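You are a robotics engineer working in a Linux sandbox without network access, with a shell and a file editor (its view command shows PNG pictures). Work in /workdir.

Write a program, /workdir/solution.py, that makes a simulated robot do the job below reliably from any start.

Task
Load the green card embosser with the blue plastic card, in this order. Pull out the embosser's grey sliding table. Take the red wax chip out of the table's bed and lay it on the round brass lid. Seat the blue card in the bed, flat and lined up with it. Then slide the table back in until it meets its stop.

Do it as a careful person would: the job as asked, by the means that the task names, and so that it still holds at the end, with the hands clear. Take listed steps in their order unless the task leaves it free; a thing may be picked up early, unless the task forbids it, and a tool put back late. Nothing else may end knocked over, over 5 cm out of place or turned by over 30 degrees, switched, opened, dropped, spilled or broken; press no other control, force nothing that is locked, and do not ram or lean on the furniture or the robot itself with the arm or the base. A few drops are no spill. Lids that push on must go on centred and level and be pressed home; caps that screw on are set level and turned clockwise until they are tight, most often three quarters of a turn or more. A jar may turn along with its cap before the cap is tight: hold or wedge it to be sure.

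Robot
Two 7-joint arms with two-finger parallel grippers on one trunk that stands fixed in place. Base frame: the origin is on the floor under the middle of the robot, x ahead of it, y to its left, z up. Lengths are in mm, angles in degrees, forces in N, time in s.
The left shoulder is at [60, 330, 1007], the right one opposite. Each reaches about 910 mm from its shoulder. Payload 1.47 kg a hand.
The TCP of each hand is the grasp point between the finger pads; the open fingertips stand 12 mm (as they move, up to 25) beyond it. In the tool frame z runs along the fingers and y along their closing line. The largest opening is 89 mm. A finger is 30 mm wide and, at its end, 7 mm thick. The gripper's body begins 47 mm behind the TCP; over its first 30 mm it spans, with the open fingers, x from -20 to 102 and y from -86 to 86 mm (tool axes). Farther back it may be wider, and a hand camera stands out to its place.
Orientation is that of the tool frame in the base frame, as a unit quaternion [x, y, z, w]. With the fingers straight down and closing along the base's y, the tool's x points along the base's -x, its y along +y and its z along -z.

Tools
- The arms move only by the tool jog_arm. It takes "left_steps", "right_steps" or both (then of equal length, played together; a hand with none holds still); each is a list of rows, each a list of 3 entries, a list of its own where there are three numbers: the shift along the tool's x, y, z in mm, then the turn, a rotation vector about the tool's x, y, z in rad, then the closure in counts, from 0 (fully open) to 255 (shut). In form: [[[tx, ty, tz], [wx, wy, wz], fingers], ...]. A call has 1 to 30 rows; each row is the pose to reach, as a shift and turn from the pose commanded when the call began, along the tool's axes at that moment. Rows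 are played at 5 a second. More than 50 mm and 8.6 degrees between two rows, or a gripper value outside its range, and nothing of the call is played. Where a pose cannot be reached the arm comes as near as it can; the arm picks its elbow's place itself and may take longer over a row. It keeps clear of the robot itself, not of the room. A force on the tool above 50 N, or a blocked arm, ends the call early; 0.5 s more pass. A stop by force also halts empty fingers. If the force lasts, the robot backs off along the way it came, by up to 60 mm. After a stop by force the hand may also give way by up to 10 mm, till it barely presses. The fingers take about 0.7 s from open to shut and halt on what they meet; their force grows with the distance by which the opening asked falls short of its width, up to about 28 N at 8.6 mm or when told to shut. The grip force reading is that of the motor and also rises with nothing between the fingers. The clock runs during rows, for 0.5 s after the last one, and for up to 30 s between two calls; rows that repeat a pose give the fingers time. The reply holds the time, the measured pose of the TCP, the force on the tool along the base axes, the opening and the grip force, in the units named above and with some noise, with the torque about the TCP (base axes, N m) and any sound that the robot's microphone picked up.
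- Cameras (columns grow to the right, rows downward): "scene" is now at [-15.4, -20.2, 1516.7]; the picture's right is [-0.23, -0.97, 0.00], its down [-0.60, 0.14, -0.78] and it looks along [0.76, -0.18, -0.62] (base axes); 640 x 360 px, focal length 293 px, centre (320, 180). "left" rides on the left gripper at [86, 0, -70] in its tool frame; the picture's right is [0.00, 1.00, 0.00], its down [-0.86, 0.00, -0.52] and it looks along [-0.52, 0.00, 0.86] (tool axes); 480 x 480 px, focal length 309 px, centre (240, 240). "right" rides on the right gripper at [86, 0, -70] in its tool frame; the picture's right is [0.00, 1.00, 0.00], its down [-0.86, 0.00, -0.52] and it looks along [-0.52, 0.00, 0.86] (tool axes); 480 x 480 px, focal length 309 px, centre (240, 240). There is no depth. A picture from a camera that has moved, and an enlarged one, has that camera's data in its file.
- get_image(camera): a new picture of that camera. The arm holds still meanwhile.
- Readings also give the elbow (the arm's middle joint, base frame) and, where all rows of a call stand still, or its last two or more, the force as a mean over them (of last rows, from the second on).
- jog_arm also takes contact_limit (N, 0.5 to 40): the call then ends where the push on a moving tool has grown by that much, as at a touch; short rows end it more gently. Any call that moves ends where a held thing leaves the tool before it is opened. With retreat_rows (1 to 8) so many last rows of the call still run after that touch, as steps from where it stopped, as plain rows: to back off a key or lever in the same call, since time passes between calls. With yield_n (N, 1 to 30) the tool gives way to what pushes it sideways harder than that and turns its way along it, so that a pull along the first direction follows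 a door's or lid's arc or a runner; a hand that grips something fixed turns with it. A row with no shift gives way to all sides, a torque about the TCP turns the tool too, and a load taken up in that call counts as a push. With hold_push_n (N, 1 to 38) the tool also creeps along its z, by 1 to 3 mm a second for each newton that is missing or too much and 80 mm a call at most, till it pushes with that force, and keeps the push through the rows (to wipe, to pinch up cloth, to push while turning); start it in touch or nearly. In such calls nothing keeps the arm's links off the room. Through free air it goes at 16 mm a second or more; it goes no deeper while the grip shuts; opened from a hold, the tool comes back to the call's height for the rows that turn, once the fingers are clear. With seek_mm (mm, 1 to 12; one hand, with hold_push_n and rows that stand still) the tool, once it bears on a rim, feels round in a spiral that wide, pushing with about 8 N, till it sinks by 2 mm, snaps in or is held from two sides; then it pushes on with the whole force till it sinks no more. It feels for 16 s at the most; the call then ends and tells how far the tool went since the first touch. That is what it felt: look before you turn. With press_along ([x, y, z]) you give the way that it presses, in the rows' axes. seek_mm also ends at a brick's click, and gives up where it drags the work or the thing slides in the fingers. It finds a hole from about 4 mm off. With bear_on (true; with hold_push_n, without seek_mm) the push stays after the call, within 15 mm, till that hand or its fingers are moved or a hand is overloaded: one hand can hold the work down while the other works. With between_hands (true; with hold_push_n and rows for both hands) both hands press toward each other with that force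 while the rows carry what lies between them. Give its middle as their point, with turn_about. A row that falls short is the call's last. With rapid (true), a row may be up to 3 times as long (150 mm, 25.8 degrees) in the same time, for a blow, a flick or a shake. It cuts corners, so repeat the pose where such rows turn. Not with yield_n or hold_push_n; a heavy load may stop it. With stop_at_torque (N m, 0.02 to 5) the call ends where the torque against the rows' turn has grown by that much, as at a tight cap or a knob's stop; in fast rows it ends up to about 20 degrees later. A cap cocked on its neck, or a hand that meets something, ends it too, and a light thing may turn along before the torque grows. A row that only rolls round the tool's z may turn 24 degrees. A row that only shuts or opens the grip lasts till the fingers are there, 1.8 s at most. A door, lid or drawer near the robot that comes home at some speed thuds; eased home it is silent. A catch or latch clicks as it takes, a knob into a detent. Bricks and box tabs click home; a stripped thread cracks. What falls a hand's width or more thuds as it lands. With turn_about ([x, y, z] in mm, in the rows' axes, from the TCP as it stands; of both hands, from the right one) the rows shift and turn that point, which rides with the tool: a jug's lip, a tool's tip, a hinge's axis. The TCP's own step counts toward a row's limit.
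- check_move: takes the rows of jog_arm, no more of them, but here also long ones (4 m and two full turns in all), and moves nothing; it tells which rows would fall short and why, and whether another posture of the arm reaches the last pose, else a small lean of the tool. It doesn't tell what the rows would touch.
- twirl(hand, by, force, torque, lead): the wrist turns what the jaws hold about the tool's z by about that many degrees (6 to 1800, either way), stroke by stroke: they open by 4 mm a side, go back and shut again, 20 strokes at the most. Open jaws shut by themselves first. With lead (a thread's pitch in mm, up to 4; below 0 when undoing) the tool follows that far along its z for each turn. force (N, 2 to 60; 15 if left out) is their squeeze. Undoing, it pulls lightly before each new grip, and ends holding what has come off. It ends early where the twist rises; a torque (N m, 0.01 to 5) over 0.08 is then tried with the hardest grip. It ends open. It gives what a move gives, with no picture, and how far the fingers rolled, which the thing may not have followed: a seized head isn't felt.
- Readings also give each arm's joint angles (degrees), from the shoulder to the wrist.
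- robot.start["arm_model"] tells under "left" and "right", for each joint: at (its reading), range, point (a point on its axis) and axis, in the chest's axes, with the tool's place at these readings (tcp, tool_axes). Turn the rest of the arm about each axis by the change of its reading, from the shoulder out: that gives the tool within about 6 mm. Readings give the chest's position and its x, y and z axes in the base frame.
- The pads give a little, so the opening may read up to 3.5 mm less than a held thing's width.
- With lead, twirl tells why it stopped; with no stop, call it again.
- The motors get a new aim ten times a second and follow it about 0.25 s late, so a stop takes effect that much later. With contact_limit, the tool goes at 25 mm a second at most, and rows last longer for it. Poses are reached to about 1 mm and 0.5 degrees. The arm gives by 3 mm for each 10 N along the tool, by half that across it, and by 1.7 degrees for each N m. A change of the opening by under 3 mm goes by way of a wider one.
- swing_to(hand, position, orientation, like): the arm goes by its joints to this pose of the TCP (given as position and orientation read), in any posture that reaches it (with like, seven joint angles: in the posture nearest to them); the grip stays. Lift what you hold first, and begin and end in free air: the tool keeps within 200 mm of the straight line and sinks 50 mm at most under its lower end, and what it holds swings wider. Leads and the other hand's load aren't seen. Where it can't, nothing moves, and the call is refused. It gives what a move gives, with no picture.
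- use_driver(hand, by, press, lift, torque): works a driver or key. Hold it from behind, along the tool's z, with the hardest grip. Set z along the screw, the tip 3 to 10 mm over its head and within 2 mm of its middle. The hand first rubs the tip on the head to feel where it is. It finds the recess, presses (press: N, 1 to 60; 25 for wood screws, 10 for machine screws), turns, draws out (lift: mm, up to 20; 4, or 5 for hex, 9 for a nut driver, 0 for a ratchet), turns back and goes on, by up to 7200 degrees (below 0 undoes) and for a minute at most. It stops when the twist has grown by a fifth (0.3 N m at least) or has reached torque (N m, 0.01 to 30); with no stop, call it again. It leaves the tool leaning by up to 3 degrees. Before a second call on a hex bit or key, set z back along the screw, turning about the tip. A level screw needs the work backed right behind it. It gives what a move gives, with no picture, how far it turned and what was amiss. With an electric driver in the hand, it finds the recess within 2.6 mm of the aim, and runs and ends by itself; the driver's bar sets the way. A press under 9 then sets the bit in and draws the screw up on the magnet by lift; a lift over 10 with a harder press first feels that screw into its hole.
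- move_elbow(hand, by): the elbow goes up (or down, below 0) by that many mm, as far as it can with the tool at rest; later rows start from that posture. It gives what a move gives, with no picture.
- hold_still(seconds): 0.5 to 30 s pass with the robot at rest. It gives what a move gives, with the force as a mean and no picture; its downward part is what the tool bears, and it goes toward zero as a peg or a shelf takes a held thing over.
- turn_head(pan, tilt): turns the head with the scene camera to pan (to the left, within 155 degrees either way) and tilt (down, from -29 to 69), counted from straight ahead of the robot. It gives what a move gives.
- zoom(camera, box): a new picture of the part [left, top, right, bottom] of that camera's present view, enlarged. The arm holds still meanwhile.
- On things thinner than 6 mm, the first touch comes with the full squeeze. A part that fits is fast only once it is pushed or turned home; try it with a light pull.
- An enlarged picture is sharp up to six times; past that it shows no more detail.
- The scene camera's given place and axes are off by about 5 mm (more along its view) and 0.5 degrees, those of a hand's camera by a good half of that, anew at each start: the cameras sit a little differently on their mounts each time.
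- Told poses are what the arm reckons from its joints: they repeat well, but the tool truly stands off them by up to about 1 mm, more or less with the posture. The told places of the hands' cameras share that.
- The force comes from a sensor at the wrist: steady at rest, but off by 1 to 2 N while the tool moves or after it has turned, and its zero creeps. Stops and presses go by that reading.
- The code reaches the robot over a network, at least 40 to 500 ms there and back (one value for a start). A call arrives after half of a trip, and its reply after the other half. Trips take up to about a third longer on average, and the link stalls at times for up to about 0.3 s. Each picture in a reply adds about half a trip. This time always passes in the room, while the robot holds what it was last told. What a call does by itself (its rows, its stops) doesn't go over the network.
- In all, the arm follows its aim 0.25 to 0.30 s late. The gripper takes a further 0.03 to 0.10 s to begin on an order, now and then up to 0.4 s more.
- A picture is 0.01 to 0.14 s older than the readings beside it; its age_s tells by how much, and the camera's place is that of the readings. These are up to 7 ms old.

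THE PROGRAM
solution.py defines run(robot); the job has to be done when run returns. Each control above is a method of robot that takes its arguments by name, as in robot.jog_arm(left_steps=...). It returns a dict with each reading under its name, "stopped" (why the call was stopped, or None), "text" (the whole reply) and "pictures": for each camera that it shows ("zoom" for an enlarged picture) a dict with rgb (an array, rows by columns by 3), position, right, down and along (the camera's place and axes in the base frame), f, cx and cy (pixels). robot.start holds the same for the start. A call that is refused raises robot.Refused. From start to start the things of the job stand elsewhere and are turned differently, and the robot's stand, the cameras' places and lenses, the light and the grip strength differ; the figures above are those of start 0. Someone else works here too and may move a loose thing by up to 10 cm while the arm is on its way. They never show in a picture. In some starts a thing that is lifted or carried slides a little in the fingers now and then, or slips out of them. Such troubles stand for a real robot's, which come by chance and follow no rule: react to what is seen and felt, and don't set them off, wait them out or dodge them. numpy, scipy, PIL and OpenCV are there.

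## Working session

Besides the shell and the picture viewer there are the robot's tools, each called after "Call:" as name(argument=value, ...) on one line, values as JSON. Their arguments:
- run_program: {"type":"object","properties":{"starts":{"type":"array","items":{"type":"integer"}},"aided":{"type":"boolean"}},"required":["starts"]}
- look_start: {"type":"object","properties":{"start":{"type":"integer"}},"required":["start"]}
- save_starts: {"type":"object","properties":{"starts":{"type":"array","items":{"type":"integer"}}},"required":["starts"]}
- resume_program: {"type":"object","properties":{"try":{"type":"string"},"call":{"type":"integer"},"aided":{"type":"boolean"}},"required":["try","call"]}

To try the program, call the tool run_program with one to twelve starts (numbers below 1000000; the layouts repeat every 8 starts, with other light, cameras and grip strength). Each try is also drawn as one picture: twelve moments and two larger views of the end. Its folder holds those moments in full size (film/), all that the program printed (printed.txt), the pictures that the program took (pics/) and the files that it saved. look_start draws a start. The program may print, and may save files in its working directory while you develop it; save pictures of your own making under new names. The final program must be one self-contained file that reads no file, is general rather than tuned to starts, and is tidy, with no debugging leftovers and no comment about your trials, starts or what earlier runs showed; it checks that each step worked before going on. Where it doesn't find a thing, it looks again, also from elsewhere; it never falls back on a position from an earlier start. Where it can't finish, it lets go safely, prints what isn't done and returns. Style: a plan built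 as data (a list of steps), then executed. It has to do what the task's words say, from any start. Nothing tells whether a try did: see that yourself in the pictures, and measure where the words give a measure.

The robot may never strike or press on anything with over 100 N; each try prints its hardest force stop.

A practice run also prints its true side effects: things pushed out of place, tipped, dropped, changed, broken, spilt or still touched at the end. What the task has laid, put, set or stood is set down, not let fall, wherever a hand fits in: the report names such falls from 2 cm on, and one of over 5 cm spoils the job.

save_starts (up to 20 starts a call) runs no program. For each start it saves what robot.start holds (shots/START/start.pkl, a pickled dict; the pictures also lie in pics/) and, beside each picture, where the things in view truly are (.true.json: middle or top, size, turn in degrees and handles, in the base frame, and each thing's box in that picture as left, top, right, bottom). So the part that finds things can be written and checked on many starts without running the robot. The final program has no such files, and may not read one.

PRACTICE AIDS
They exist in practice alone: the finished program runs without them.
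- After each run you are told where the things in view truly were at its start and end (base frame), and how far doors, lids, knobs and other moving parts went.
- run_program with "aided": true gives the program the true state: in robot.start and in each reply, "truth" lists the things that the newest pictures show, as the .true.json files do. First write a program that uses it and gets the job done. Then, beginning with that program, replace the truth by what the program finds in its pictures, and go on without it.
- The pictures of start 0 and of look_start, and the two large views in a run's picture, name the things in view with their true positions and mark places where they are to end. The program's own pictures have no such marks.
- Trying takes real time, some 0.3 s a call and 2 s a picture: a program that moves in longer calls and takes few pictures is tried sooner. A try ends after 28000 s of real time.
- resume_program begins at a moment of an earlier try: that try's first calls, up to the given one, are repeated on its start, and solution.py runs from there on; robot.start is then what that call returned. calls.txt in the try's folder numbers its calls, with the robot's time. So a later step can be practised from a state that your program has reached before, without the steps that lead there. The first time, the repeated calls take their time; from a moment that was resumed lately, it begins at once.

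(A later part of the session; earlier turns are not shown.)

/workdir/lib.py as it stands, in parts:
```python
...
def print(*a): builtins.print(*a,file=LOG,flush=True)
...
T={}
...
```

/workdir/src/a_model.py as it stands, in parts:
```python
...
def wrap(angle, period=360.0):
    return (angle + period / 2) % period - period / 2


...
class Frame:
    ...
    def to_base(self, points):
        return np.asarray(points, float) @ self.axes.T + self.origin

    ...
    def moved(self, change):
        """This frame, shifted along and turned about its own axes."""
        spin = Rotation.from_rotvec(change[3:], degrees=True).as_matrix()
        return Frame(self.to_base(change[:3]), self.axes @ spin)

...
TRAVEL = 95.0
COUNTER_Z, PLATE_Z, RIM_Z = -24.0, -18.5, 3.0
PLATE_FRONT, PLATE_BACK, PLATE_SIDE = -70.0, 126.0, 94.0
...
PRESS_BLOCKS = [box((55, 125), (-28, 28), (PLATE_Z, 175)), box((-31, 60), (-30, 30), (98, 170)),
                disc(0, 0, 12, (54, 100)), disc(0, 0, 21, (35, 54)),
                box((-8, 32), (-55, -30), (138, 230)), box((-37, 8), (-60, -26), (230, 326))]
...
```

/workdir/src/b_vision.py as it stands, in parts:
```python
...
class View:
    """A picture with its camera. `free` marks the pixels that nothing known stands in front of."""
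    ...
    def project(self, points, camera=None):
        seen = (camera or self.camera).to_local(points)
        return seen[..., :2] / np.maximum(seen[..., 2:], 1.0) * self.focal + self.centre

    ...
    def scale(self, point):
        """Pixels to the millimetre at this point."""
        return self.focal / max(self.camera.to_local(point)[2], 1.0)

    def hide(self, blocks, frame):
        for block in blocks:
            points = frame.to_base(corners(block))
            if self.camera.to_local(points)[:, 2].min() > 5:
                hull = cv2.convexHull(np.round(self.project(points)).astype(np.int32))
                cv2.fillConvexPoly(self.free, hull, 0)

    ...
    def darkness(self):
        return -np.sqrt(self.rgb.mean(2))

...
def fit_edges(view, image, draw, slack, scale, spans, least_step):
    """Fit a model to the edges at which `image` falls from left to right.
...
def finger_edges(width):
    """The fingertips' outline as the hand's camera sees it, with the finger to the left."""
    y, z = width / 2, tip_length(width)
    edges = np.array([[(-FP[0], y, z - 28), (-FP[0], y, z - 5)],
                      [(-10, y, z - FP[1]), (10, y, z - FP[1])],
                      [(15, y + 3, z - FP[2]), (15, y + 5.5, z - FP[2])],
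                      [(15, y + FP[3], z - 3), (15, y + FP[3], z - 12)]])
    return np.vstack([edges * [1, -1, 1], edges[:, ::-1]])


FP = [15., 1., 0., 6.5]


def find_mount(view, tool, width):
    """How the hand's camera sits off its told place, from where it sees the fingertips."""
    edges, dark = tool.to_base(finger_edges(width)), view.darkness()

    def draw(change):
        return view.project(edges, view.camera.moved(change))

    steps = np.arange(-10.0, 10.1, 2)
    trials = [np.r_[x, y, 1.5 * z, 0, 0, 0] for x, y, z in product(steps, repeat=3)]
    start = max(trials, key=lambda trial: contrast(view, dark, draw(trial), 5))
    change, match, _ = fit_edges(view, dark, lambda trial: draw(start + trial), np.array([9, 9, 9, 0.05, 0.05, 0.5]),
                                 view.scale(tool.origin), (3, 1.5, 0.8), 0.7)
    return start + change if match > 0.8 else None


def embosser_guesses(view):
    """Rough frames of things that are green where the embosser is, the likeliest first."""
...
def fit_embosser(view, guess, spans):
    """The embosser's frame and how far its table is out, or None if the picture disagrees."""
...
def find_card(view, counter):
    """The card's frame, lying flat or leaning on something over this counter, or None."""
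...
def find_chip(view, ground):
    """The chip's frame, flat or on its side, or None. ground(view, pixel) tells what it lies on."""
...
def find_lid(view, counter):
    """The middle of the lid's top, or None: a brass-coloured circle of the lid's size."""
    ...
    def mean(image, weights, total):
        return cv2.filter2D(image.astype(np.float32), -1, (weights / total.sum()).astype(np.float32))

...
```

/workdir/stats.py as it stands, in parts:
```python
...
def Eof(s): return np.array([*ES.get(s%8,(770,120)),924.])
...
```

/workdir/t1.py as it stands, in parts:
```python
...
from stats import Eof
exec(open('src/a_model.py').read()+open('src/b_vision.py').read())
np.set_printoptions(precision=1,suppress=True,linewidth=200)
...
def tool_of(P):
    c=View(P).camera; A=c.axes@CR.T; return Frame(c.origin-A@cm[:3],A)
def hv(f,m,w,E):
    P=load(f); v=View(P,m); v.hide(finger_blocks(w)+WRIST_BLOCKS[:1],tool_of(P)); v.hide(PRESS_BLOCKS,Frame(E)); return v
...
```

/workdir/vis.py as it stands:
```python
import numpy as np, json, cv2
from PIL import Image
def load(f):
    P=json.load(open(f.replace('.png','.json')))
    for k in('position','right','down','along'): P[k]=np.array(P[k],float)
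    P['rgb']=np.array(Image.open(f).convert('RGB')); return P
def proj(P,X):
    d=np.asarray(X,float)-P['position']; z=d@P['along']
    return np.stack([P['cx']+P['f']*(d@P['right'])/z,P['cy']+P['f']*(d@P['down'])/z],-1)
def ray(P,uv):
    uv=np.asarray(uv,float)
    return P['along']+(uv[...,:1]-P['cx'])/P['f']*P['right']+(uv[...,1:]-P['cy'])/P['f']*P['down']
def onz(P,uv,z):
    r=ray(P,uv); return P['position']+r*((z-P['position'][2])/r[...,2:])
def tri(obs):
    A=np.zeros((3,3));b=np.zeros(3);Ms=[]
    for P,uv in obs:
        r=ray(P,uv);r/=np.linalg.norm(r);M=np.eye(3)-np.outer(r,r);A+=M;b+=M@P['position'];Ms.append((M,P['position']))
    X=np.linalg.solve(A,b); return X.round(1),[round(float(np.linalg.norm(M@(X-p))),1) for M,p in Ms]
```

View /tmp/m.png

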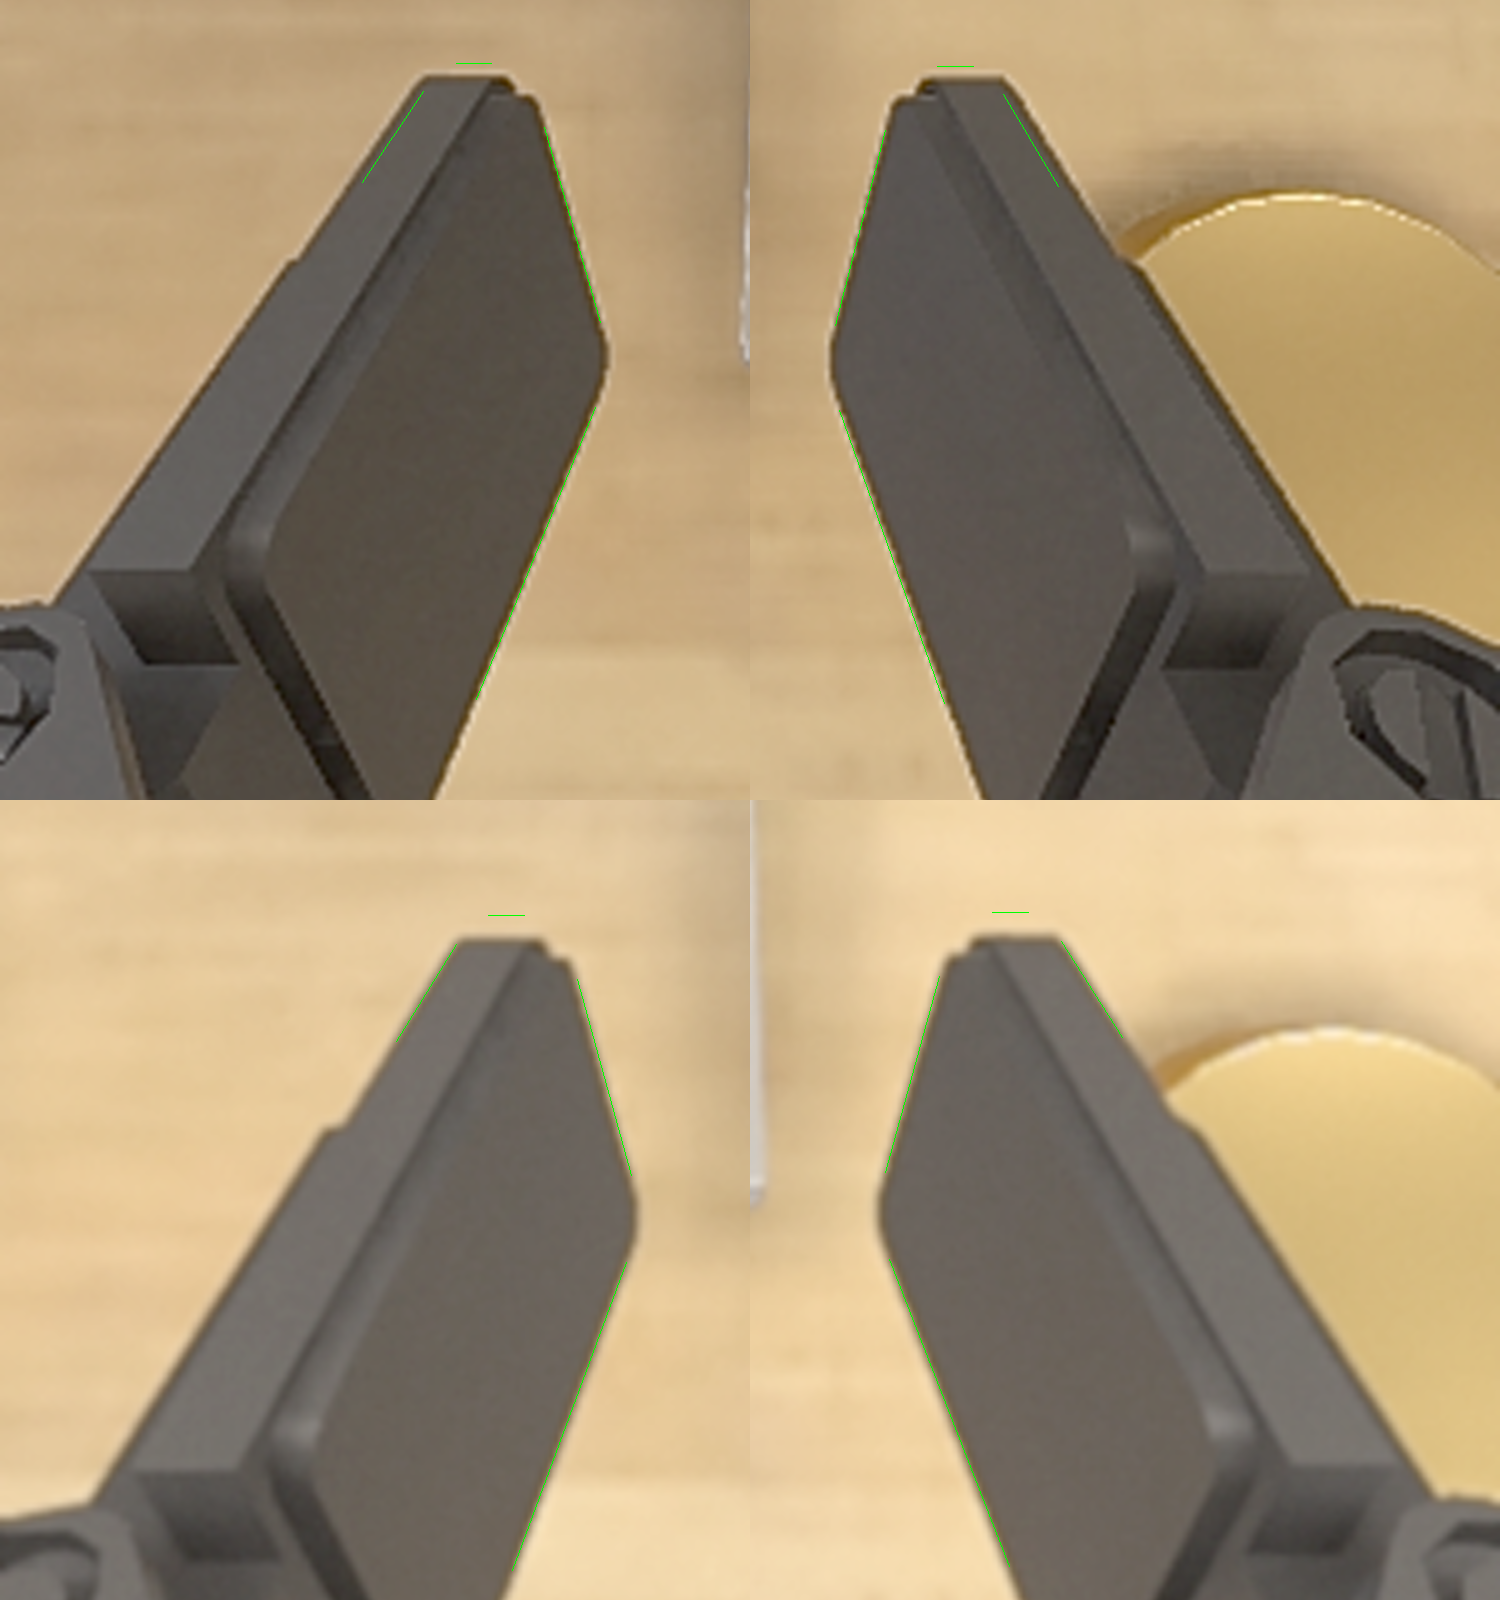

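```bash
cd /workdir && python - <<'EOF'
s=open('src/b_vision.py').read()
s=s.replace("""    edges = np.array([[(-FP[0], y, z - 28), (-FP[0], y, z - 5)],
                      [(-10, y, z - FP[1]), (10, y, z - FP[1])],
                      [(15, y + 3, z - FP[2]), (15, y + 5.5, z - FP[2])],
                      [(15, y + FP[3], z - 3), (15, y + FP[3], z - 12)]])""","""    edges = np.array([[(-FP[0], y, z - 28), (-FP[0], y, z - 5)],
                      [(-10, y, z - FP[1]), (10, y, z - FP[1])],
                      [(FP[2], y + 3, z - 1), (FP[2], y + 6, z - 1)],
                      [(15, y + FP[3], z - 4), (15, y + FP[3], z - 15)]])""").replace("FP = [15., 1., 0., 6.5]","FP = [15., 1., 14., 6.8]")
open('src/b_vision.py','w').write(s)
EOF
cat > t3.py <<'EOF'
from t1 import *
import t1
cams=pickle.load(open('cams.pkl','rb'))
out=[]
for r in sorted(glob.glob('runs/006*')):
    fs=sorted(glob.glob(r+'/pics/*.png')); zs=[i for i,f in enumerate(fs) if 'zoom' in f]
    for zi in (1,2,4):
        f=fs[zs[zi]-1]; h=f.split('_')[-1][:-4]
        P=load(f); m=cams[(r,h)]*[1,1,1,-1,-1,-1]; v=View(P,m); T=tool_of(P); F0=np.array([15,1,14,6.8])
        def draw(c):
            FP[:]=F0+c[6:]; return v.project(T.to_base(finger_edges(88.8)),v.camera.moved(c[:6]))
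        c,ma,_=fit_edges(v,v.darkness(),draw,np.array([2,.01,.01,.01,.01,.3,5,5,5,5]),v.scale(T.origin),(3,1.5,.8),.7)
        print(r,h,np.round(c[:3],2),(F0+c[6:]).round(2).tolist(),round(ma,2)); out.append(F0+c[6:])
print(np.median(out,0).round(2).tolist(),np.mean(out,0).round(2).tolist())
EOF
python t3.py
```

```text
runs/006_start1 left [-0. -0. -0.] [14.65, 1.01, 14.75, 7.39] 1.0
runs/006_start1 left [0. 0. 0.] [14.64, 1.03, 14.75, 7.39] 1.0
runs/006_start1 left [-0. -0. -0.] [15.35, 0.13, 14.93, 7.13] 0.98
runs/006_start3 left [ 1.2  0.  -0. ] [13.39, 0.62, 16.16, 8.05] 1.0
runs/006_start3 left [ 1.2  0.  -0. ] [13.82, 0.11, 16.28, 7.85] 1.0
runs/006_start3 right [0.6 0.  0. ] [13.5, 2.61, 14.35, 8.06] 0.89
runs/006_start5 left [-0.  0.  0.] [15.01, 1.47, 13.67, 6.84] 1.0
runs/006_start5 left [ 0. -0.  0.] [15.34, 1.15, 13.82, 6.65] 1.0
runs/006_start5 left [ 0. -0. -0.] [15.62, 0.82, 13.85, 6.54] 0.83
runs/006_start6 left [0.8 0.  0. ] [14.33, 1.14, 14.9, 7.61] 1.0
runs/006_start6 left [ 0.8  0.  -0. ] [14.89, 0.54, 15.01, 7.38] 1.0
runs/006_start6 left [ 0.7  0.  -0. ] [14.61, 0.87, 14.86, 7.55] 0.98
runs/006_start7 left [-0.8 -0.  -0. ] [15.49, 1.0, 13.78, 6.72] 1.0
runs/006_start7 left [-0.8 -0.  -0. ] [15.43, 1.05, 13.76, 6.72] 1.0
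runs/006_start7 left [-0.8 -0.  -0. ] [15.53, 1.01, 13.72, 6.71] 0.92
runs/006_start8 left [-0.1  0.   0. ] [11.97, 2.16, 16.27, 9.12] 1.0
runs/006_start8 left [-0.1  0.   0. ] [11.94, 2.16, 16.29, 9.13] 1.0
runs/006_start8 left [-0.1  0.   0. ] [12.69, 1.3, 16.47, 8.84] 1.0
[14.64, 1.02, 14.81, 7.39] [14.34, 1.12, 14.87, 7.54]
```

```bash
cd /workdir && python t1.py 14.9 1.0 14.5 7.15
```

```text
[86.2399, 0.0382, -69.5026, -0.4259, -0.4259, 1.5285] [0.5551, 0.4292, 0.5645, 0.0013, 0.0012, 0.001]
== runs/005_start0
e [-3.7  0.5 -5.5 -0.1] [ 0.  -0.6  1.5  0.1  0.3] [ 0.  -0.6  1.4  0.1  0.3]
e [-3.7  0.5 -6.2 -0.1] [ 0.2 -0.4  1.8  0.1 95.2] [ 0.4 -0.4  1.6  0.1 95.4]
card [-3.7  0.5 -5.7 -0.1] [-0.1 -0.4 -0.2  0.1  0.4] [-0.  -0.3 -0.6  0.1  0.4]
== runs/005_start2
e [ 6.2 -2.9  1.8 -0.2] [1.2 0.7 1.5 0.1 0.5] [1.  0.7 1.6 0.1 1.1]
e [ 6.1 -2.9  1.7 -0.2] [ 1.3  0.1  1.4  0.1 95.3] [ 2.3  0.3  1.6  0.6 96.5]
card [-0.8 -3.8  0.1 -0.2] [-0.5  0.8 -0.2  0.   0.3] [-0.5  0.8 -0.3  0.1  0.2]
== runs/006_start1
e [ 2.4  3.9 -1.9 -0.1] [-0.2 -0.2  1.2 -0.1  0.2] [-0.1 -0.2  1.4 -0.   0.4]
e [ 2.4  3.9 -1.9 -0.1] [ 0.1 -0.5  1.1 -0.1 95.2] None
card [ 2.4  3.8 -2.9 -0.1] [-0.6 -0.1  0.8 -0.1  0.5] [-0.6 -0.1  0.6 -0.   0.2]
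== runs/006_start3
e [ 2.2 -0.9 -0.7  0.1] [-1.7 -1.3 -0.1 -0.1  1.4] [-1.9 -1.3  0.4 -0.1  1.1]
e [ 2.3 -0.9 -1.3  0.1] [-2.  -1.4  0.8 -0.2 94.9] None
card [ 0.6 -1.7 -7.4 -0.2] [ 0.2 -0.7 -2.3 -0.1  0.3] [ 0.2 -0.6 -2.6  0.   0.3]
== runs/006_start5
e [-0.6 -0.1  0.1  0.1] [-0.3  0.9  1.3  0.   0.2] [-0.5  0.4  0.8  0.   1. ]
e [-0.6 -0.  -0.4  0.1] [-0.9  0.3  1.2 -0.1 94.6] None
card [-0.6 -0.1 -0.7  0.1] [-0.5  0.1  0.4 -0.   0.3] [-0.6  0.1  0.1 -0.   0.1]
== runs/006_start6
e [ 0.5 -2.5  0.5 -0. ] [-0.8 -1.   0.6 -0.1  0.2] [-0.7 -1.1  0.6 -0.2  0.3]
e [ 0.5 -2.6 -0.2 -0.1] [-0.9 -0.7  1.3 -0.1 95. ] None
card [ 0.4 -2.6  0.3 -0. ] [-1.1 -0.3 -0.  -0.1  0.1] [-1.2 -0.3 -0.3 -0.1  0.1]
== runs/006_start7
e [-0.7  0.4  4.1 -0.2] [ 0.6 -0.6  1.7 -0.1  1.3] [ 0.6 -0.3  1.8 -0.   1. ]
e [-0.7  0.4  4.1 -0.2] [ 1.  -0.2  1.6 -0.  95.3] None
card [-0.7  0.4  4.1 -0.2] [0.6 0.1 1.7 0.  0.2] [0.5 0.4 0.5 0.  0.4]
== runs/006_start8
e [ 0.5 -0.3 -1.3  0. ] [-0.3  0.7  0.8  0.   1.2] [-0.1  0.7  1.1 -0.   1.2]
e [ 0.5 -0.3 -1.3  0. ] [ 0.1  0.9  0.5 -0.  94.3] None
card [ 0.5 -0.4 -2.2  0. ] [-0.9  0.6  0.9  0.   1. ] [-0.9  0.6  0.4  0.   0.3]
```

```bash
cd /workdir && python - <<'EOF'
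s=open('src/b_vision.py').read()
a=s.index("    edges = np.array([[(-FP[0]"); b=s.index("def find_mount")
s=s[:a]+"""    edges = np.array([[(-15, y, z - 28), (-15, y, z - 5)],
                      [(-10, y, z - 1), (10, y, z - 1)],
                      [(14.5, y + 3, z - 1), (14.5, y + 6, z - 1)],
                      [(15, y + 7.1, z - 4), (15, y + 7.1, z - 15)]])
    return np.vstack([edges * [1, -1, 1], edges[:, ::-1]])


"""+s[b:]
open('src/b_vision.py','w').write(s)
s=open('src/a_model.py').read()
s=s.replace("-24.0, -18.5, 3.0","-24.0, -18.0, 3.0")
open('src/a_model.py','w').write(s)
EOF
cat > t4.py <<'EOF'
from t1 import *
for r in sorted(glob.glob('runs/00[56]*')):
    s=int(re.search(r'start(\d+)',r).group(1));E=Eof(s); fs=sorted(glob.glob(r+'/pics/*.png'))
    zs=[i for i,f in enumerate(fs) if 'zoom' in f]
    v=View(load(fs[zs[0]-1])); t=time.time(); gs=embosser_guesses(v); t=time.time()-t
    z=View(load(fs[zs[0]]))
    o=[]
    for g in gs:
        z=View(load(fs[zs[0]])); z.hide(PRESS_BLOCKS,g)
        x=fit_embosser(z,g,(15,8,4,2)); o+=[np.r_[g.origin-E,g.yaw],'->',x and np.r_[x[0].origin-E,x[0].yaw,x[1]],'|']
    print(r,round(t,1),*o)
for s in range(36):
    E=Eof(s)
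    v=View(load(f'shots/{s}/pics/000_scene.png')); gs=embosser_guesses(v)
    print(s,*[np.r_[g.origin-E,g.yaw] for g in gs])
EOF
python t4.py
```

```text
runs/005_start0 0.4 [ 24.8  10.4 -19.2  -0.1] -> [-1.6  1.5 -0.9  0.2 15. ] | [ 18.3 -72.9 180.    8.9] -> None | [ 112.2 -735.     5.4  -42.1] -> None | [105.5  96.1 128.7  -3.1] -> None |
runs/005_start2 0.2 [-3.   6.9 24.   0.1] -> [-4.4  5.9 22.5  0.5  0.2] | [144.3 -72.9 140.5  14.7] -> None | [446.   93.5  14.7 -89.7] -> None | [-111.8 -730.9  110.4  -38.5] -> None |
runs/006_start1 0.3 [ 39.9   0.1 -25.5   1.3] -> [ 3.2 -7.5 -0.4  0.2 12.2] | [ 57.6 -76.2 161.5   6.9] -> None | [ 65.7  72.4 154.   -3.8] -> None | [1099.9 -233.5 -277.3   74.3] -> None |
runs/006_start3 0.2 [18.8 20.4 -9.8 -1.5] -> [-7.3 12.3  7.6  0.1 23. ] | [-148.5 -697.9  109.   -40.3] -> None | [354.7  97.4  33.1 -89.4] -> None | [304.3 -79.   35.4  22.2] -> None |
runs/006_start5 0.4 [ 20.2   3.7 -14.7   0.8] -> [-5.2 -3.   3.6 -0.2 11.9] | [ 61.4 -66.8 162.8   6.6] -> None | [318.4  94.4 -64.4   4.8] -> None | [ 763.6 -225.4 -124.    65.5] -> None |
runs/006_start6 0.2 [30.9  5.4  0.2  1.6] -> [ 6.9  0.  14.5  0.2 12.7] | [115.3 -57.9 145.6   4.7] -> None | [425.9 130.2 -11.5 -87.7] -> None | [ 111.6 -126.5   22.5   33.4] -> None |
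runs/006_start7 0.2 [ 6.  -2.8  4.3 -0.9] -> [ 1.6 -7.6  8.1 -0.  12.5] | [ -51.  -787.4  106.6  -37.2] -> None | [144.9 -89.2 115.4  18.3] -> None | [ 205.8 -204.2  141.7   15.8] -> None |
runs/006_start8 0.3 [ 33.8   1.5 -18.3   2.2] -> [ 1.  -8.5  3.6  0.1 15.9] | [ 57.5 -69.2 166.3   3.4] -> None | [-165.3 -745.7  131.   -26.6] -> None | [209.2 108.  106.1 -83.9] -> None |
0 [ 28.2  12.6 -20.8   0.8] [-47.2 -86.7 204.7  10.7] [ 171.5 -110.3  -22.5   48.8] [132.4 104.2 113.1  -1.7]
1 [ 20.5   0.4 -10.2  -0.4] [114.8 -80.8 140.6  17.7] [  19.6 -662.2   78.   -45.6] [ 53.7  73.3 164.   -3.4]
2 [11.4 10.6 16.1  0.3] [103.  -75.8 157.9  22. ] [460.1 109.6  15.9 -89.2] [ -86.  -774.4   94.2  -31.4]
3 [-7.3  9.6  6.  -0.3] [284.1 -69.4  47.2  23.2] [345.5 107.   38.1 -89.2] [ 195.3 -179.   131.7   15.8]
4 [ 32.1   7.7 -28.8   1. ] [117.3 -82.6 116.5  21.2] [ -11.1 -626.1  101.   -57.9] [ 682.  -221.   -95.3   66.8]
5 [ 21.6   4.9 -15.1   1.3] [ 56.1 -67.3 164.1   6.5] [ -23.  -643.    93.1  -45.9] [-104.4 -770.1  117.9  -27.7]
6 [26.8  1.4  1.5  2.2] [ 40.4 -72.7 189.6   8.8] [352.7 110.4 -67.5  10.1] [ 411.1 -216.9   61.1   45.2]
7 [-5.1 -7.   9.7  1.3] [ 56.1 -72.7 172.7   6.3] [-180.3 -204.9  315.5    9.6] [  34.9 -682.9   70.9  -44.8]
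8 [ 33.2  -1.2 -13.5   0.9] [ 61.8 -70.7 168.    5.9] [-251.1 -710.6  194.5   18.3] [ 794.9 -228.1 -122.    65.3]
9 [ 33.2   9.3 -18.   -2.5] [227.6  81.   -8.4   9.3] [146.3 -81.6 105.8  20.1] [1434.3 -247.  -432.6   85.9]
10 [ 39.7   5.3 -27.1  -2.6] [216.2 -87.5  73.3  20.5] [ -94.5 -775.    64.1  -31.7] [-129.7   59.6  261.     1.2]
11 [ 15.8   2.4 -15.6   0.5] [168.2 -69.2 105.9   9.4] [ -94.2 -773.3   72.5  -35.3] [  33.8 -673.9   55.7  -44.8]
12 [ 28.4  11.8 -14.1   0.6] [ 971.2  268.6 -331.3  -86.3] [ 44.3 -61.2 175.7   7. ] [1393.4 -216.8 -406.8   87.1]
13 [ 48.5   6.2 -22.9   0.4] [ 887.3  235.6 -293.9  -87.6] [  -2.1 -100.2  183.5   25. ] [-182.2 -715.1  145.4  -34.6]
14 [ 32.9   6.6 -24.8   0.4] [ 67.9 -69.4 155.6   8.7] [1123.7 -227.2 -299.    81.5] [ 44.5  73.7 165.   -4.1]
15 [ 17.2  11.1 -30.2   0.8] [-10.6 -75.  173.9   9. ] [ 55.8  80.4 143.1  -3.8] [1343.7 -212.6 -433.7   83.5]
16 [ 21.2   0.9 -28.6   1.2] [ 33.4 -76.5 162.4   6.7] [-146.7 -758.6  102.2  -32.8] [  56.1 -712.    32.2  -43.7]
17 [ 19.6  12.1 -20.8   1.7] [ 50.1 -61.1 161.    6.7] [   0.5 -642.4   83.4  -45.1] [-255.  -649.9  185.6  -29.3]
18 [ 49.1  -1.1 -31.8   0.6] [165.5 -76.7 106.   13.1] [ 60.3  74.9 159.7  -6.9] [ -52.5 -807.3   53.4  -33.3]
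19 [-12.5  -4.6   7.6   0. ] [226.5 -91.   72.2  19.5] [ 161.7 -107.7  -15.8   13. ] [199.8  93.3 125.1 -21.7]
20 [-11.8   0.1   0.2   2.4] [ 61.2 -85.9 136.8  18.3] [ 62.5 -86.2 137.2  18.7] [ 207.  -203.1  114.8   20.4]
21 [ 6.8 -4.  -2.4 -0.3] [ 65.1 -71.2 163.6   6.5] [ 854.1  226.2 -286.1  -90.5] [1055.  -227.1 -263.2   82.9]
22 [ 21.7   4.  -20.4  -0.4] [164.6 -86.5  95.2  18.9] [ -94.7 -782.3  113.3   54.4] [ 64.8  77.  154.4  -5.4]
23 [ 43.3   7.4 -27.    1. ] [ 69.  -65.4 156.3   5.3] [  47.5 -675.4   52.4  -46.9] [ 90.8  82.3 142.1  -2.1]
24 [ 35.9  18.3 -12.7   1.8] [ -75.8 -780.3   82.2  -27.2] [  91.3 -712.6   37.4  -49.7] [582.9   3.5 -35.3  22. ]
25 [ 14.4   5.2 -18.2   0.3] [-226.1 -678.1  148.5  -30.5] [  19.6 -671.5   52.   -47.1] [108.8 -86.4 110.9  21.4]
26 [113.8 -22.3 -55.9   0.5] [187.  -95.2 110.3  13. ] [258.6  52.1  66.2  -1.4] [1827.2 -416.1 -553.3   77.8]
27 [37.8 12.3 -6.4  0.5] [169.8 -53.1 122.1   5.5] [-10.7  84.1 212.1  -7.2] [-153.9 -707.5  126.8  -30. ]
28 [15.7  6.2 -2.6  0.4] [ 50.3 -69.2 176.5   5.9] [-194.1   30.7  234.8    7.9] [ 165.5 -117.5   -8.3   49.3]
29 [-10.8   1.4   1.7   1.2] [-171.4 -726.3  122.8  -29.8] [  44.1 -690.1   46.9  -45.7] [-13.3 -97.9 176.5  26. ]
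30 [ 0.6  7.6  3.2 -0.3] [1040.6  284.  -365.7  -85.6] [-24.8 -98.4 189.9  25.9] [ 447.7 -227.7   27.5    4.6]
31 [19.   9.1 -7.9 -0.2] [158.  -71.5 106.7  11.3] [-181.7   43.6  225.1    6.6] [  224.2 -1032.3  -123.2    47.2]
32 [20.7 14.9 -6.7 -1. ] [ 41.  -76.  181.4  16.9] [ 74.8  92.2 155.9  -3.3] [  46.1 -672.9   56.9  -49.6]
33 [ 73.6   6.3 -53.4   4.4] [ 97.3 -60.7 139.2   4.7] [-176.  -711.9  125.9  -26. ] [-223.6 -191.2  335.7    5. ]
34 [15.3 -1.6 -8.  -1.8] [218.8 -86.9  78.6  12.6] [-145.6   60.4  284.8    6.7] [ 305.6 -216.    95.2   39.6]
35 [ 23.4  -4.9 -24.3   1.6] [-125.8 -752.4   96.9  -32. ] [152.6 -87.1 107.6  15.1] [  20.4 -672.7   62.9  -43.6]
```

```bash
cd /workdir && cat > t5.py <<'EOF'
from t1 import *
for r in sorted(glob.glob('runs/00[56]*')):
    s=int(re.search(r'start(\d+)',r).group(1));E=Eof(s); fs=sorted(glob.glob(r+'/pics/*.png'))
    zs=[i for i,f in enumerate(fs) if 'zoom' in f]
    M={}
    for zi in (1,4):
        f=fs[zs[zi]-1];P=load(f); M[f.split('_')[-1][:-4]]=find_mount(View(P),tool_of(P),88.8)
    def V(i,w):
        f=fs[i]; h=(fs[i-1] if 'zoom' in f else f).split('_')[-1][:-4]
        return View(load(f)) if h=='scene' else hv(f,M[h],w,E)
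    L=E+[-160,-150,-13]
    o=[];t=time.time()
    for i,w,z,c in[(zs[2]-1,89,924,E+[-95,0,0]),(zs[2],89,924,E+[-95,0,0]),(zs[3]-1,40,924,E+[-95,0,0]),(zs[3],40,924,E+[-95,0,0]),(zs[3]+4,40,911,L)]:
        x=find_chip(V(i,w),lambda v,p:z); o.append(x and np.r_[x.origin-c,wrap(x.yaw,180),x.slope])
    print(r,'chip',*o,round((time.time()-t)/5,2))
    o=[];t=time.time()
    for i,w in[(zs[0]-1,0),(zs[1]-1,89),(zs[2]-1,89),(zs[3]+3,18),(zs[3]+4,40),(zs[3]+5,0),(zs[4]-1,89),(zs[4]+3,54)]:
        x=find_lid(V(i,w),900); o.append(x and (x.origin-L)[:2])
    print('    lid',*o,round((time.time()-t)/8,2))
    t=time.time();x=find_card(V(zs[0]-1,0),900); print('    card scene',x and np.r_[x.origin-E-[-110,-250,.8],wrap(x.yaw,180),x.slope],round(time.time()-t,2))
EOF
python t5.py
```

```text
runs/005_start0 chip [-0.3 -0.1  5.8 -0.2  0.1] [-0.1 -0.2  6.2 -0.3  0. ] [-0.2 -0.   5.6  1.7  0.6] [-0.1 -0.   5.9  0.3  0.4] [-0.7 -1.1  5.7  0.   0.6] 0.33
    lid [-10.5   1.1] None None [ 6.8 -0. ] [0.6 0.7] [-10.5   1.1] [-1.  -9.2] [-0.3 -0.9] 0.14
    card scene None 0.02
runs/005_start2 chip [0.6 0.  6.  1.2 0.1] [0.6 0.  6.2 0.1 0.1] [ 0.  -0.1  5.8 -1.5  0.5] [ 0.   0.3  5.9 -0.2  0.4] [ 0.6  0.1  5.7 -1.6  0.7] 0.27
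    lid [12.6  1.4] [0.2 1.1] [10.6  7.6] [6.9 2.3] [ 0.1 -0.2] [20.1 -0.1] [ 2.8 -6.4] None 0.16
    card scene None 0.03
runs/006_start1 chip [-0.5 -0.1  5.9  0.   0.1] [-0.5 -0.1  6.3  0.2  0. ] [-0.2  0.5  5.9  1.3  0.4] [-0.3  0.4  6.   0.5  0.4] [0.1 1.6 5.8 1.8 0.6] 0.24
    lid [-5.1 -7.3] [0.1 0.3] None [ 5.9 -0.8] [0.2 0.1] [-5.1 -7.3] [-1.5 -9.2] [-0.7  0.5] 0.13
    card scene None 0.02
runs/006_start3 chip [-2.3 -1.2  5.8  0.2  0.1] [-2.2 -1.1  6.1 -0.1  0. ] [ 0.6 -0.7  5.6 -1.   0.6] [ 0.5 -0.7  5.7 -0.5  0.5] [ 0.4 -0.3  5.7 -0.8  0.6] 0.27
    lid [-9.1 12.2] [-2.2  1.2] None [ 2.9 -3.4] [-1.2 -4.7] [-9.1 12.2] [ -0.4 -10.6] [ 11.5 134.7] 0.14
    card scene None 0.02
runs/006_start5 chip [-1.2  0.2  5.9 -0.   0.1] [-1.1  0.3  6.2  0.1  0. ] [-0.6 -0.   5.6  0.6  0.6] [-0.2  0.7  5.9  0.5  0.4] [0.7 0.5 5.6 1.7 0.7] 0.26
    lid [-2.4 -1.7] None None [ 7.  -1.4] [0.9 0.9] [-2.5 -1.6] [-1.6 -9. ] [-0.8  0.9] 0.13
    card scene None 0.02
runs/006_start6 chip [-0.9 -0.6  6.  -0.5  0. ] [-0.7 -0.6  6.1  0.3  0. ] [-0.4 -0.5  5.6  1.3  0.5] [-0.5 -0.4  5.9  0.2  0.4] [-0.3  1.1  5.7  1.7  0.7] 0.19
    lid [18.5  0.3] [7.5 4.7] None [ 5.7 -0.9] [-0.7 -1.6] [18.5 -1.2] [-1.2 -9.7] [-1.  -0.4] 0.1
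    card scene [ 6.6  1.3 12.   0.5  1.2] 0.15
runs/006_start7 chip [0.3 0.5 6.  0.  0.1] [ 0.3  0.3  6.2 -0.6  0. ] [-0.1  1.3  5.5  1.6  0.6] [-0.   1.1  5.9  0.5  0.4] [0.3 0.2 5.6 0.5 0.7] 0.26
    lid [ 7.6 -6.4] None None [ 6.9 -0.1] [1.3 1.4] [ 7.6 -7.9] [-1.1 -9.5] [0.7 2.1] 0.1
    card scene [-12.2  -3.3  16.5  -0.7   0.3] 0.12
runs/006_start8 chip [0.4 0.9 5.8 0.1 0.1] [0.3 0.9 6.1 0.4 0. ] [0.  0.9 5.4 1.6 0.7] [0.  0.9 5.7 0.5 0.6] [-0.2  1.7  5.5  0.8  0.8] 0.19
    lid [-4.6 -7.5] [-1.2  1.4] None [ 5.4 -0.7] [0.3 1.2] [-4.6 -7.5] [-0.7 -8. ] [-2.9  8.2] 0.1
    card scene None 0.02
```

```bash
cd /workdir && python - <<'EOF'
import pickle,numpy as np
for s in list(range(8))+[8,9,17]:
    d=pickle.load(open(f'shots/{s}/start.pkl','rb'))
    print(s,*[np.round(d[h+k]).astype(int) for h in('left','right') for k in('_position','_joint angles')],d['head pan, tilt'])
print(d.keys())
m=d['arm_model']
for h in('left','right'): print(h,[(j['range']) for j in m[h]['joints']] if 'joints' in m[h] else m[h])
EOF
sed -e 's/err.* q / /' -e 's/  */ /g' -e 's/ t .*//' runs/006_start3/log.txt | grep -v TRUE | awk 'NR<8 || NR%3==0' | cut -c1-100; tail -30 ex2.py
```

```text
0 [ 317  230 1198] [  68  -38  -25  107  -16  108 -137] [ 381  -92 1143] [  43  -14   -6  102   -1   91 -142] [-13.1, 38.3]
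1 [ 335  202 1207] [  58  -29  -20  102  -10  106 -143] [ 374 -114 1243] [  39   -9   -4   80   -1  109 -145] [19.4, 53.4]
2 [ 361  153 1197] [  65  -22  -24   98   -9  102 -140] [ 334 -204 1178] [  69  -35  -26  108  -15  103 -136] [-20.4, 45.0]
3 [ 368  133 1241] [  52  -12  -15   83   -3  109 -144] [ 334 -205 1184] [  69  -35  -26  107  -15  104 -137] [-14.7, 33.6]
4 [ 333  207 1240] [  74  -30  -28   93  -15  113 -137] [ 369 -131 1216] [  59  -16  -20   90   -6  104 -142] [16.3, 32.4]
5 [ 344  187 1172] [  69  -32  -26  108  -14  101 -137] [ 369 -132 1239] [  55  -13  -18   84   -4  108 -143] [-6.7, 31.6]
6 [ 339  194 1244] [  55  -23  -18   91   -8  111 -145] [ 382  -86 1172] [  43  -11   -5   95   -1   96 -142] [-17.5, 33.2]
7 [ 355  166 1183] [  62  -25  -23  103  -10  100 -140] [ 369 -130 1179] [  62  -19  -22   99   -7   98 -140] [-10.9, 33.3]
8 [ 325  218 1214] [  66  -34  -24  102  -14  109 -139] [ 370 -127 1206] [  57  -16  -18   92   -5  103 -142] [18.9, 32.5]
9 [ 364  145 1171] [  45  -20  -10  103   -4   97 -145] [ 366 -138 1162] [  63  -22  -23  104   -8   96 -139] [14.3, 41.1]
17 [ 341  193 1196] [  51  -28  -16  103   -8  103 -145] [ 357 -160 1230] [  65  -20  -25   90   -9  108 -141] [-9.9, 31.3]
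dict_keys(['stopped', 'text', 'clock', 'left_position', 'left_orientation', 'left_wrist_force', 'left_torque', 'left_gripper_width', 'left_grasp_force', 'left_joint angles', 'left_elbow', 'right_position', 'right_orientation', 'right_wrist_force', 'right_torque', 'right_gripper_width', 'right_grasp_force', 'right_joint angles', 'right_elbow', 'chest position', 'chest axes', 'head pan, tilt', 'pictures', 'arm_model'])
left {'at': [50.91, -27.58, -15.92, 103.4, -7.47, 103.09, -145.01], 'range': [[-175.0, 175.0], [-116.0, 118.0], [-175.0, 175.0], [-3.0, 181.0], [-175.0, 175.0], [-95.0, 178.0], [-175.0, 175.0]], 'point': [[60.0, 330.0, 0.0], [60.0, 330.0, 0.0], [-25.5, 435.3, 259.7], [13.9, 409.6, 283.1], [278.5, 236.6, 435.9], [278.5, 236.6, 435.9], [340.8, 192.9, 339.0]], 'axis': [[0.0, 0.0, -1.0], [0.7762, 0.6305, 0.0], [0.2919, -0.3593, -0.8864], [0.5932, 0.795, -0.127], [-0.7975, 0.5587, -0.2277], [0.5738, 0.819, -0.0004], [-0.0008, 0.001, 1.0]], 'slides': [False, False, False, False, False, False, False], 'tcp': [340.9, 192.7, 189.2], 'tool_axes': [[-1.0, 0.0005, -0.0008], [0.0005, 1.0, -0.001], [0.0008, -0.001, -1.0]]}
right {'at': [65.29, -20.08, -24.78, 90.27, -8.65, 107.88, -140.84], 'range': [[-175.0, 175.0], [-116.0, 118.0], [-175.0, 175.0], [-3.0, 181.0], [-175.0, 175.0], [-95.0, 178.0], [-175.0, 175.0]], 'point': [[60.0, -330.0, 0.0], [60.0, -330.0, 0.0], [17.9, -421.4, 275.2], [56.6, -389.9, 291.6], [298.5, -208.1, 469.7], [298.5, -208.1, 469.7], [357.4, -160.0, 372.7]], 'axis': [[0.0, 0.0, 1.0], [-0.9084, 0.418, 0.0], [-0.1435, -0.312, 0.9392], [-0.6602, 0.7372, 0.144], [0.7379, 0.6009, 0.3073], [-0.6316, 0.7753, 0.0008], [-0.0002, 0.0008, -1.0]], 'slides': [False, False, False, False, False, False, False], 'tcp': [357.4, -159.9, 222.9], 'tool_axes': [[-1.0,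 -0.0001, 0.0002], [-0.0001, 1.0, 0.0008], [-0.0002, 0.0008, -1.0]]}
l to [ 400. 330. 1150.] [ -2 -49 1 138 2 62 -2]
r to [ 400. -330. 1150.] [ 4 -50 -3 138 -4 62 3]
l to [ 740. 20. 1054.] [ 11 36 27 68 -41 53 47]
l to [ 745.9 20. 1001.3] [ 6 42 35 68 -49 53 -40]
l to [769.8 20. 963.2] [ 7 50 36 62 -52 52 -40]
l to [783. 20. 942.] [ 8 53 34 60 -53 51 -40]
l to [783. 20. 942.] [ 8 53 34 60 -53 51 -40]
l to [681. 20. 942.] [ 2 34 35 90 -53 42 -28]
left_orientation: [-0.679, 0.681, -0.194, 0.193]
left_gripper_width: 12.0
left_elbow: [258.1, 294.1, 1226.1]
right_wrist_force: [-4.2, -2.8, 0.7]
right_grasp_force: 0.2
left joints allow a turn about the tool's z of: [150.0, -260.0]
head pan, tilt: [0.0, 38.0]
l to [687. 20.3 941.7] [ 2 34 35 90 -53 43 -28]
l to [ 400. 330. 1150.] [ 2 -50 -1 138 -1 62 1]
r to [772.1 18. 954.6] [ 20 48 8 62 -1 39 -10]
r to [ 707.1 -132. 980.1] [ 2 22 14 99 10 30 -27]
r to [ 707.2 -131.7 941.8] [ 2 24 16 103 12 24 -30]
r to [ 755.1 -230. 970.1] [ 19 24 -13 107 -15 6 24]
r to [ 755.1 -230. 944.6] [ 22 26 -16 108 -16 2 26]
r to [769.6 15.1 969.5] [ -5 66 56 48 -11 55 -76]
r to [770.4 14.7 956.4] [ -5 67 56 48 -10 54 -77]
r to [749.6 15.1 969.5] [-11 61 57 61 -9 48 -76]
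l to [ 650.9 20. 1001.3] [ 22 20 11 96 -31 40 -39]
l to [688. 20. 942.] [ 22 29 8 92 -35 35 -36]
l to [782.7 19.3 941.1] [ 20 49 10 61 -30 44 -48]
l to [ 400. 330. 1150.] [ 22 -51 -13 137 -17 64 15]
def run(robot):
    A = Arm(robot,'right')
    for t in robot.start['truth']: T[t['name']]=t
    E=np.array(T['card embosser bed']['top']); Z=np.array([0,0,1.])
    def show(n='prepaid gift card'):
        shot(robot,A.h); print('   TRUE',{k:v for k,v in T[n].items() if k in('centre','yaw','tilt','now')}); return np.array(T[n]['centre']),T[n]['yaw']
    A.move([480,-250,1150],[0,20,0])
    K=np.array(T['prepaid gift card']['centre'])
    a=[0,30,0]; off=[-15,0,tipz(54)]
    A.at(K+Z*60,a,off,w=66); A.at(K+Z*20,a,off,w=66)
    A.at(K-Z*5.5,a,off,mm=5,contact_limit=6); A.move(w=48,hold=2)
    A.at(K+Z*20,a,off,mm=10)
    D=K+[-62,-5,-24]
    A.at(D+Z*44,a,off,mm=15); A.at(D+Z*2,a,off,mm=10); A.move(w=66,hold=1); A.at(D+Z*40,a,off)
    for lean,push,w in((0,6,50),(0,3,46),(10,6,50),(20,6,50),(35,6,51),(35,12,48),(35,3,52),(45,8,50)):
        print('== lean',lean,push,w)
        K,yaw=show(); K[2]=900; a=[yaw,lean,0]; off=[-15 if lean else 0,0,tipz(59)]
        A.at(K+Z*30,a,off,w=59); A.at(K+Z*4,a,off,mm=10)
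        A.at(K-Z*5,a,off,mm=1,contact_limit=2)
        A.move(hold=7,hold_push_n=push,press_along=(frame(a).T@-Z).tolist()); A.sync()
        A.move(hold=1)
        A.move(w=w,hold=3); show()
        A.move(A.p+Z*15,mm=3); show()
        A.move(A.p-Z*13,mm=5); A.move(w=66,hold=1); A.move(A.p+Z*40)
```

```bash
cd /workdir && for r in runs/005* runs/006*; do echo $r $(grep -o "'now': [0-9.-]*" $r/log.txt | tr '\n' ' '); done; tail -5 runs/006_start1/calls.txt | cut -c1-200; python - <<'EOF'
import json
d=json.load(open('/workdir/shots/1/pics/000_scene.true.json'))
for t in (d if isinstance(d,list) else d['things']): print(t)
EOF
grep -n "LEFT\|left the tool" -B3 -A2 runs/006_start8/log.txt | cut -c1-220
```

```text
runs/005_start0
runs/005_start2
runs/006_start1 'now': 95.0 'now': 0.0
runs/006_start3 'now': 95.0 'now': -0.0
runs/006_start5 'now': 95.0 'now': -0.0
runs/006_start6 'now': 95.0 'now': -0.0
runs/006_start7 'now': 95.0 'now': 0.0
runs/006_start8 'now': 94.0 'now': -0.0
77 119.2 s get_image
78 123.0 s jog_arm
79 123.4 s get_image
80 123.9 s zoom
81 126.8 s jog_arm
{'name': 'card embosser table', 'centre': [765.0, 120.0, 917.0], 'handles': [[693.0, 120.0, 926.0]], 'moves': 'slides', 'axis': [-1.0, 0.0, 0.0], 'now': 0.0, 'shut_open': [0.0, 95.0], 'box': [347, 97, 383, 122]}
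{'name': 'dye chip', 'centre': [770.0, 120.0, 930.0], 'size': [32.0, 22.0, 13.0], 'yaw': 0.0, 'tilt': 0, 'foot_top_z': [924.0, 937.0]}
{'name': 'brass lid', 'centre': [610.0, -30.0, 905.0], 'size': [78.0, 78.0, 11.0], 'yaw': 0.0, 'tilt': 0, 'foot_top_z': [900.0, 911.0], 'box': [385, 137, 407, 155]}
{'name': 'prepaid gift card', 'centre': [660.0, -130.0, 924.0], 'size': [86.0, 54.0, 1.0], 'yaw': 0.0, 'tilt': 0, 'foot_top_z': [924.0, 925.0], 'box': [419, 129, 437, 149]}
{'name': 'card embosser bed', 'top': [770.0, 120.0, 924.0], 'size': [108.0, 84.0], 'yaw': -90.0}
{'name': 'blank gift card', 'centre': [620.0, 360.0, 900.0], 'size': [90.0, 60.0, 1.0], 'yaw': -86.0, 'tilt': 0, 'foot_top_z': [900.0, 901.0], 'box': [283, 115, 309, 129]}
{'name': 'card embosser lever', 'centre': [769.0, 78.0, 1154.0], 'handles': [[750.0, 77.0, 1232.0]], 'moves': 'turns', 'axis': [0.0, -1.0, 0.0], 'pivot': [790.0, 77.0, 1075.0], 'now': -0.0, 'shut_open': [0.0, 60.0], 'box': [380, 15, 401, 73]}
58-   TRUE {'name': 'prepaid gift card', 'centre': [710.0, -80.0, 924.0], 'yaw': 0.0, 'tilt': 0}
59-l to [708.3 -80.  980.5] err [-0.1  0.4 -0.6] [-0.  -0.  -0.3] F [0.2, 0.0, 0.1] w 54.0 16.4 q [ 37  40   0  70 -33  42  56] t 87.5  
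60-   TRUE {'name': 'prepaid gift card', 'centre': [710.0, -80.0, 959.0], 'yaw': 0.0, 'tilt': 0}
61:l to [669.5 171.7 984.9] err [  19.9 -141.9   -0.5] [-3.1  5.3 50.1] F [-1.0, 0.3, 1.7] w 50.9 0.1 q [ -1  25  28 102 -15  18  -8] t 90.3 stopped in row 8 (left hand): the held thing left the tool; the commanded pose 
62-l to [719.5 171.7 969.9] err [ 0.1  0.9 -3.2] [-0.3  0.5  0.3] F [-0.1, -0.1, 0.3] w 48.0 0.2 q [-38  49  62  83  -7  51 -84] t 94.0  
63-   TRUE {'name': 'prepaid gift card', 'centre': [701.0, 13.0, 916.0], 'yaw': 3.0, 'tilt': 21}grep: runs/005_start0/log.txt: No such file or directory
grep: runs/005_start2/log.txt: No such file or directory
```

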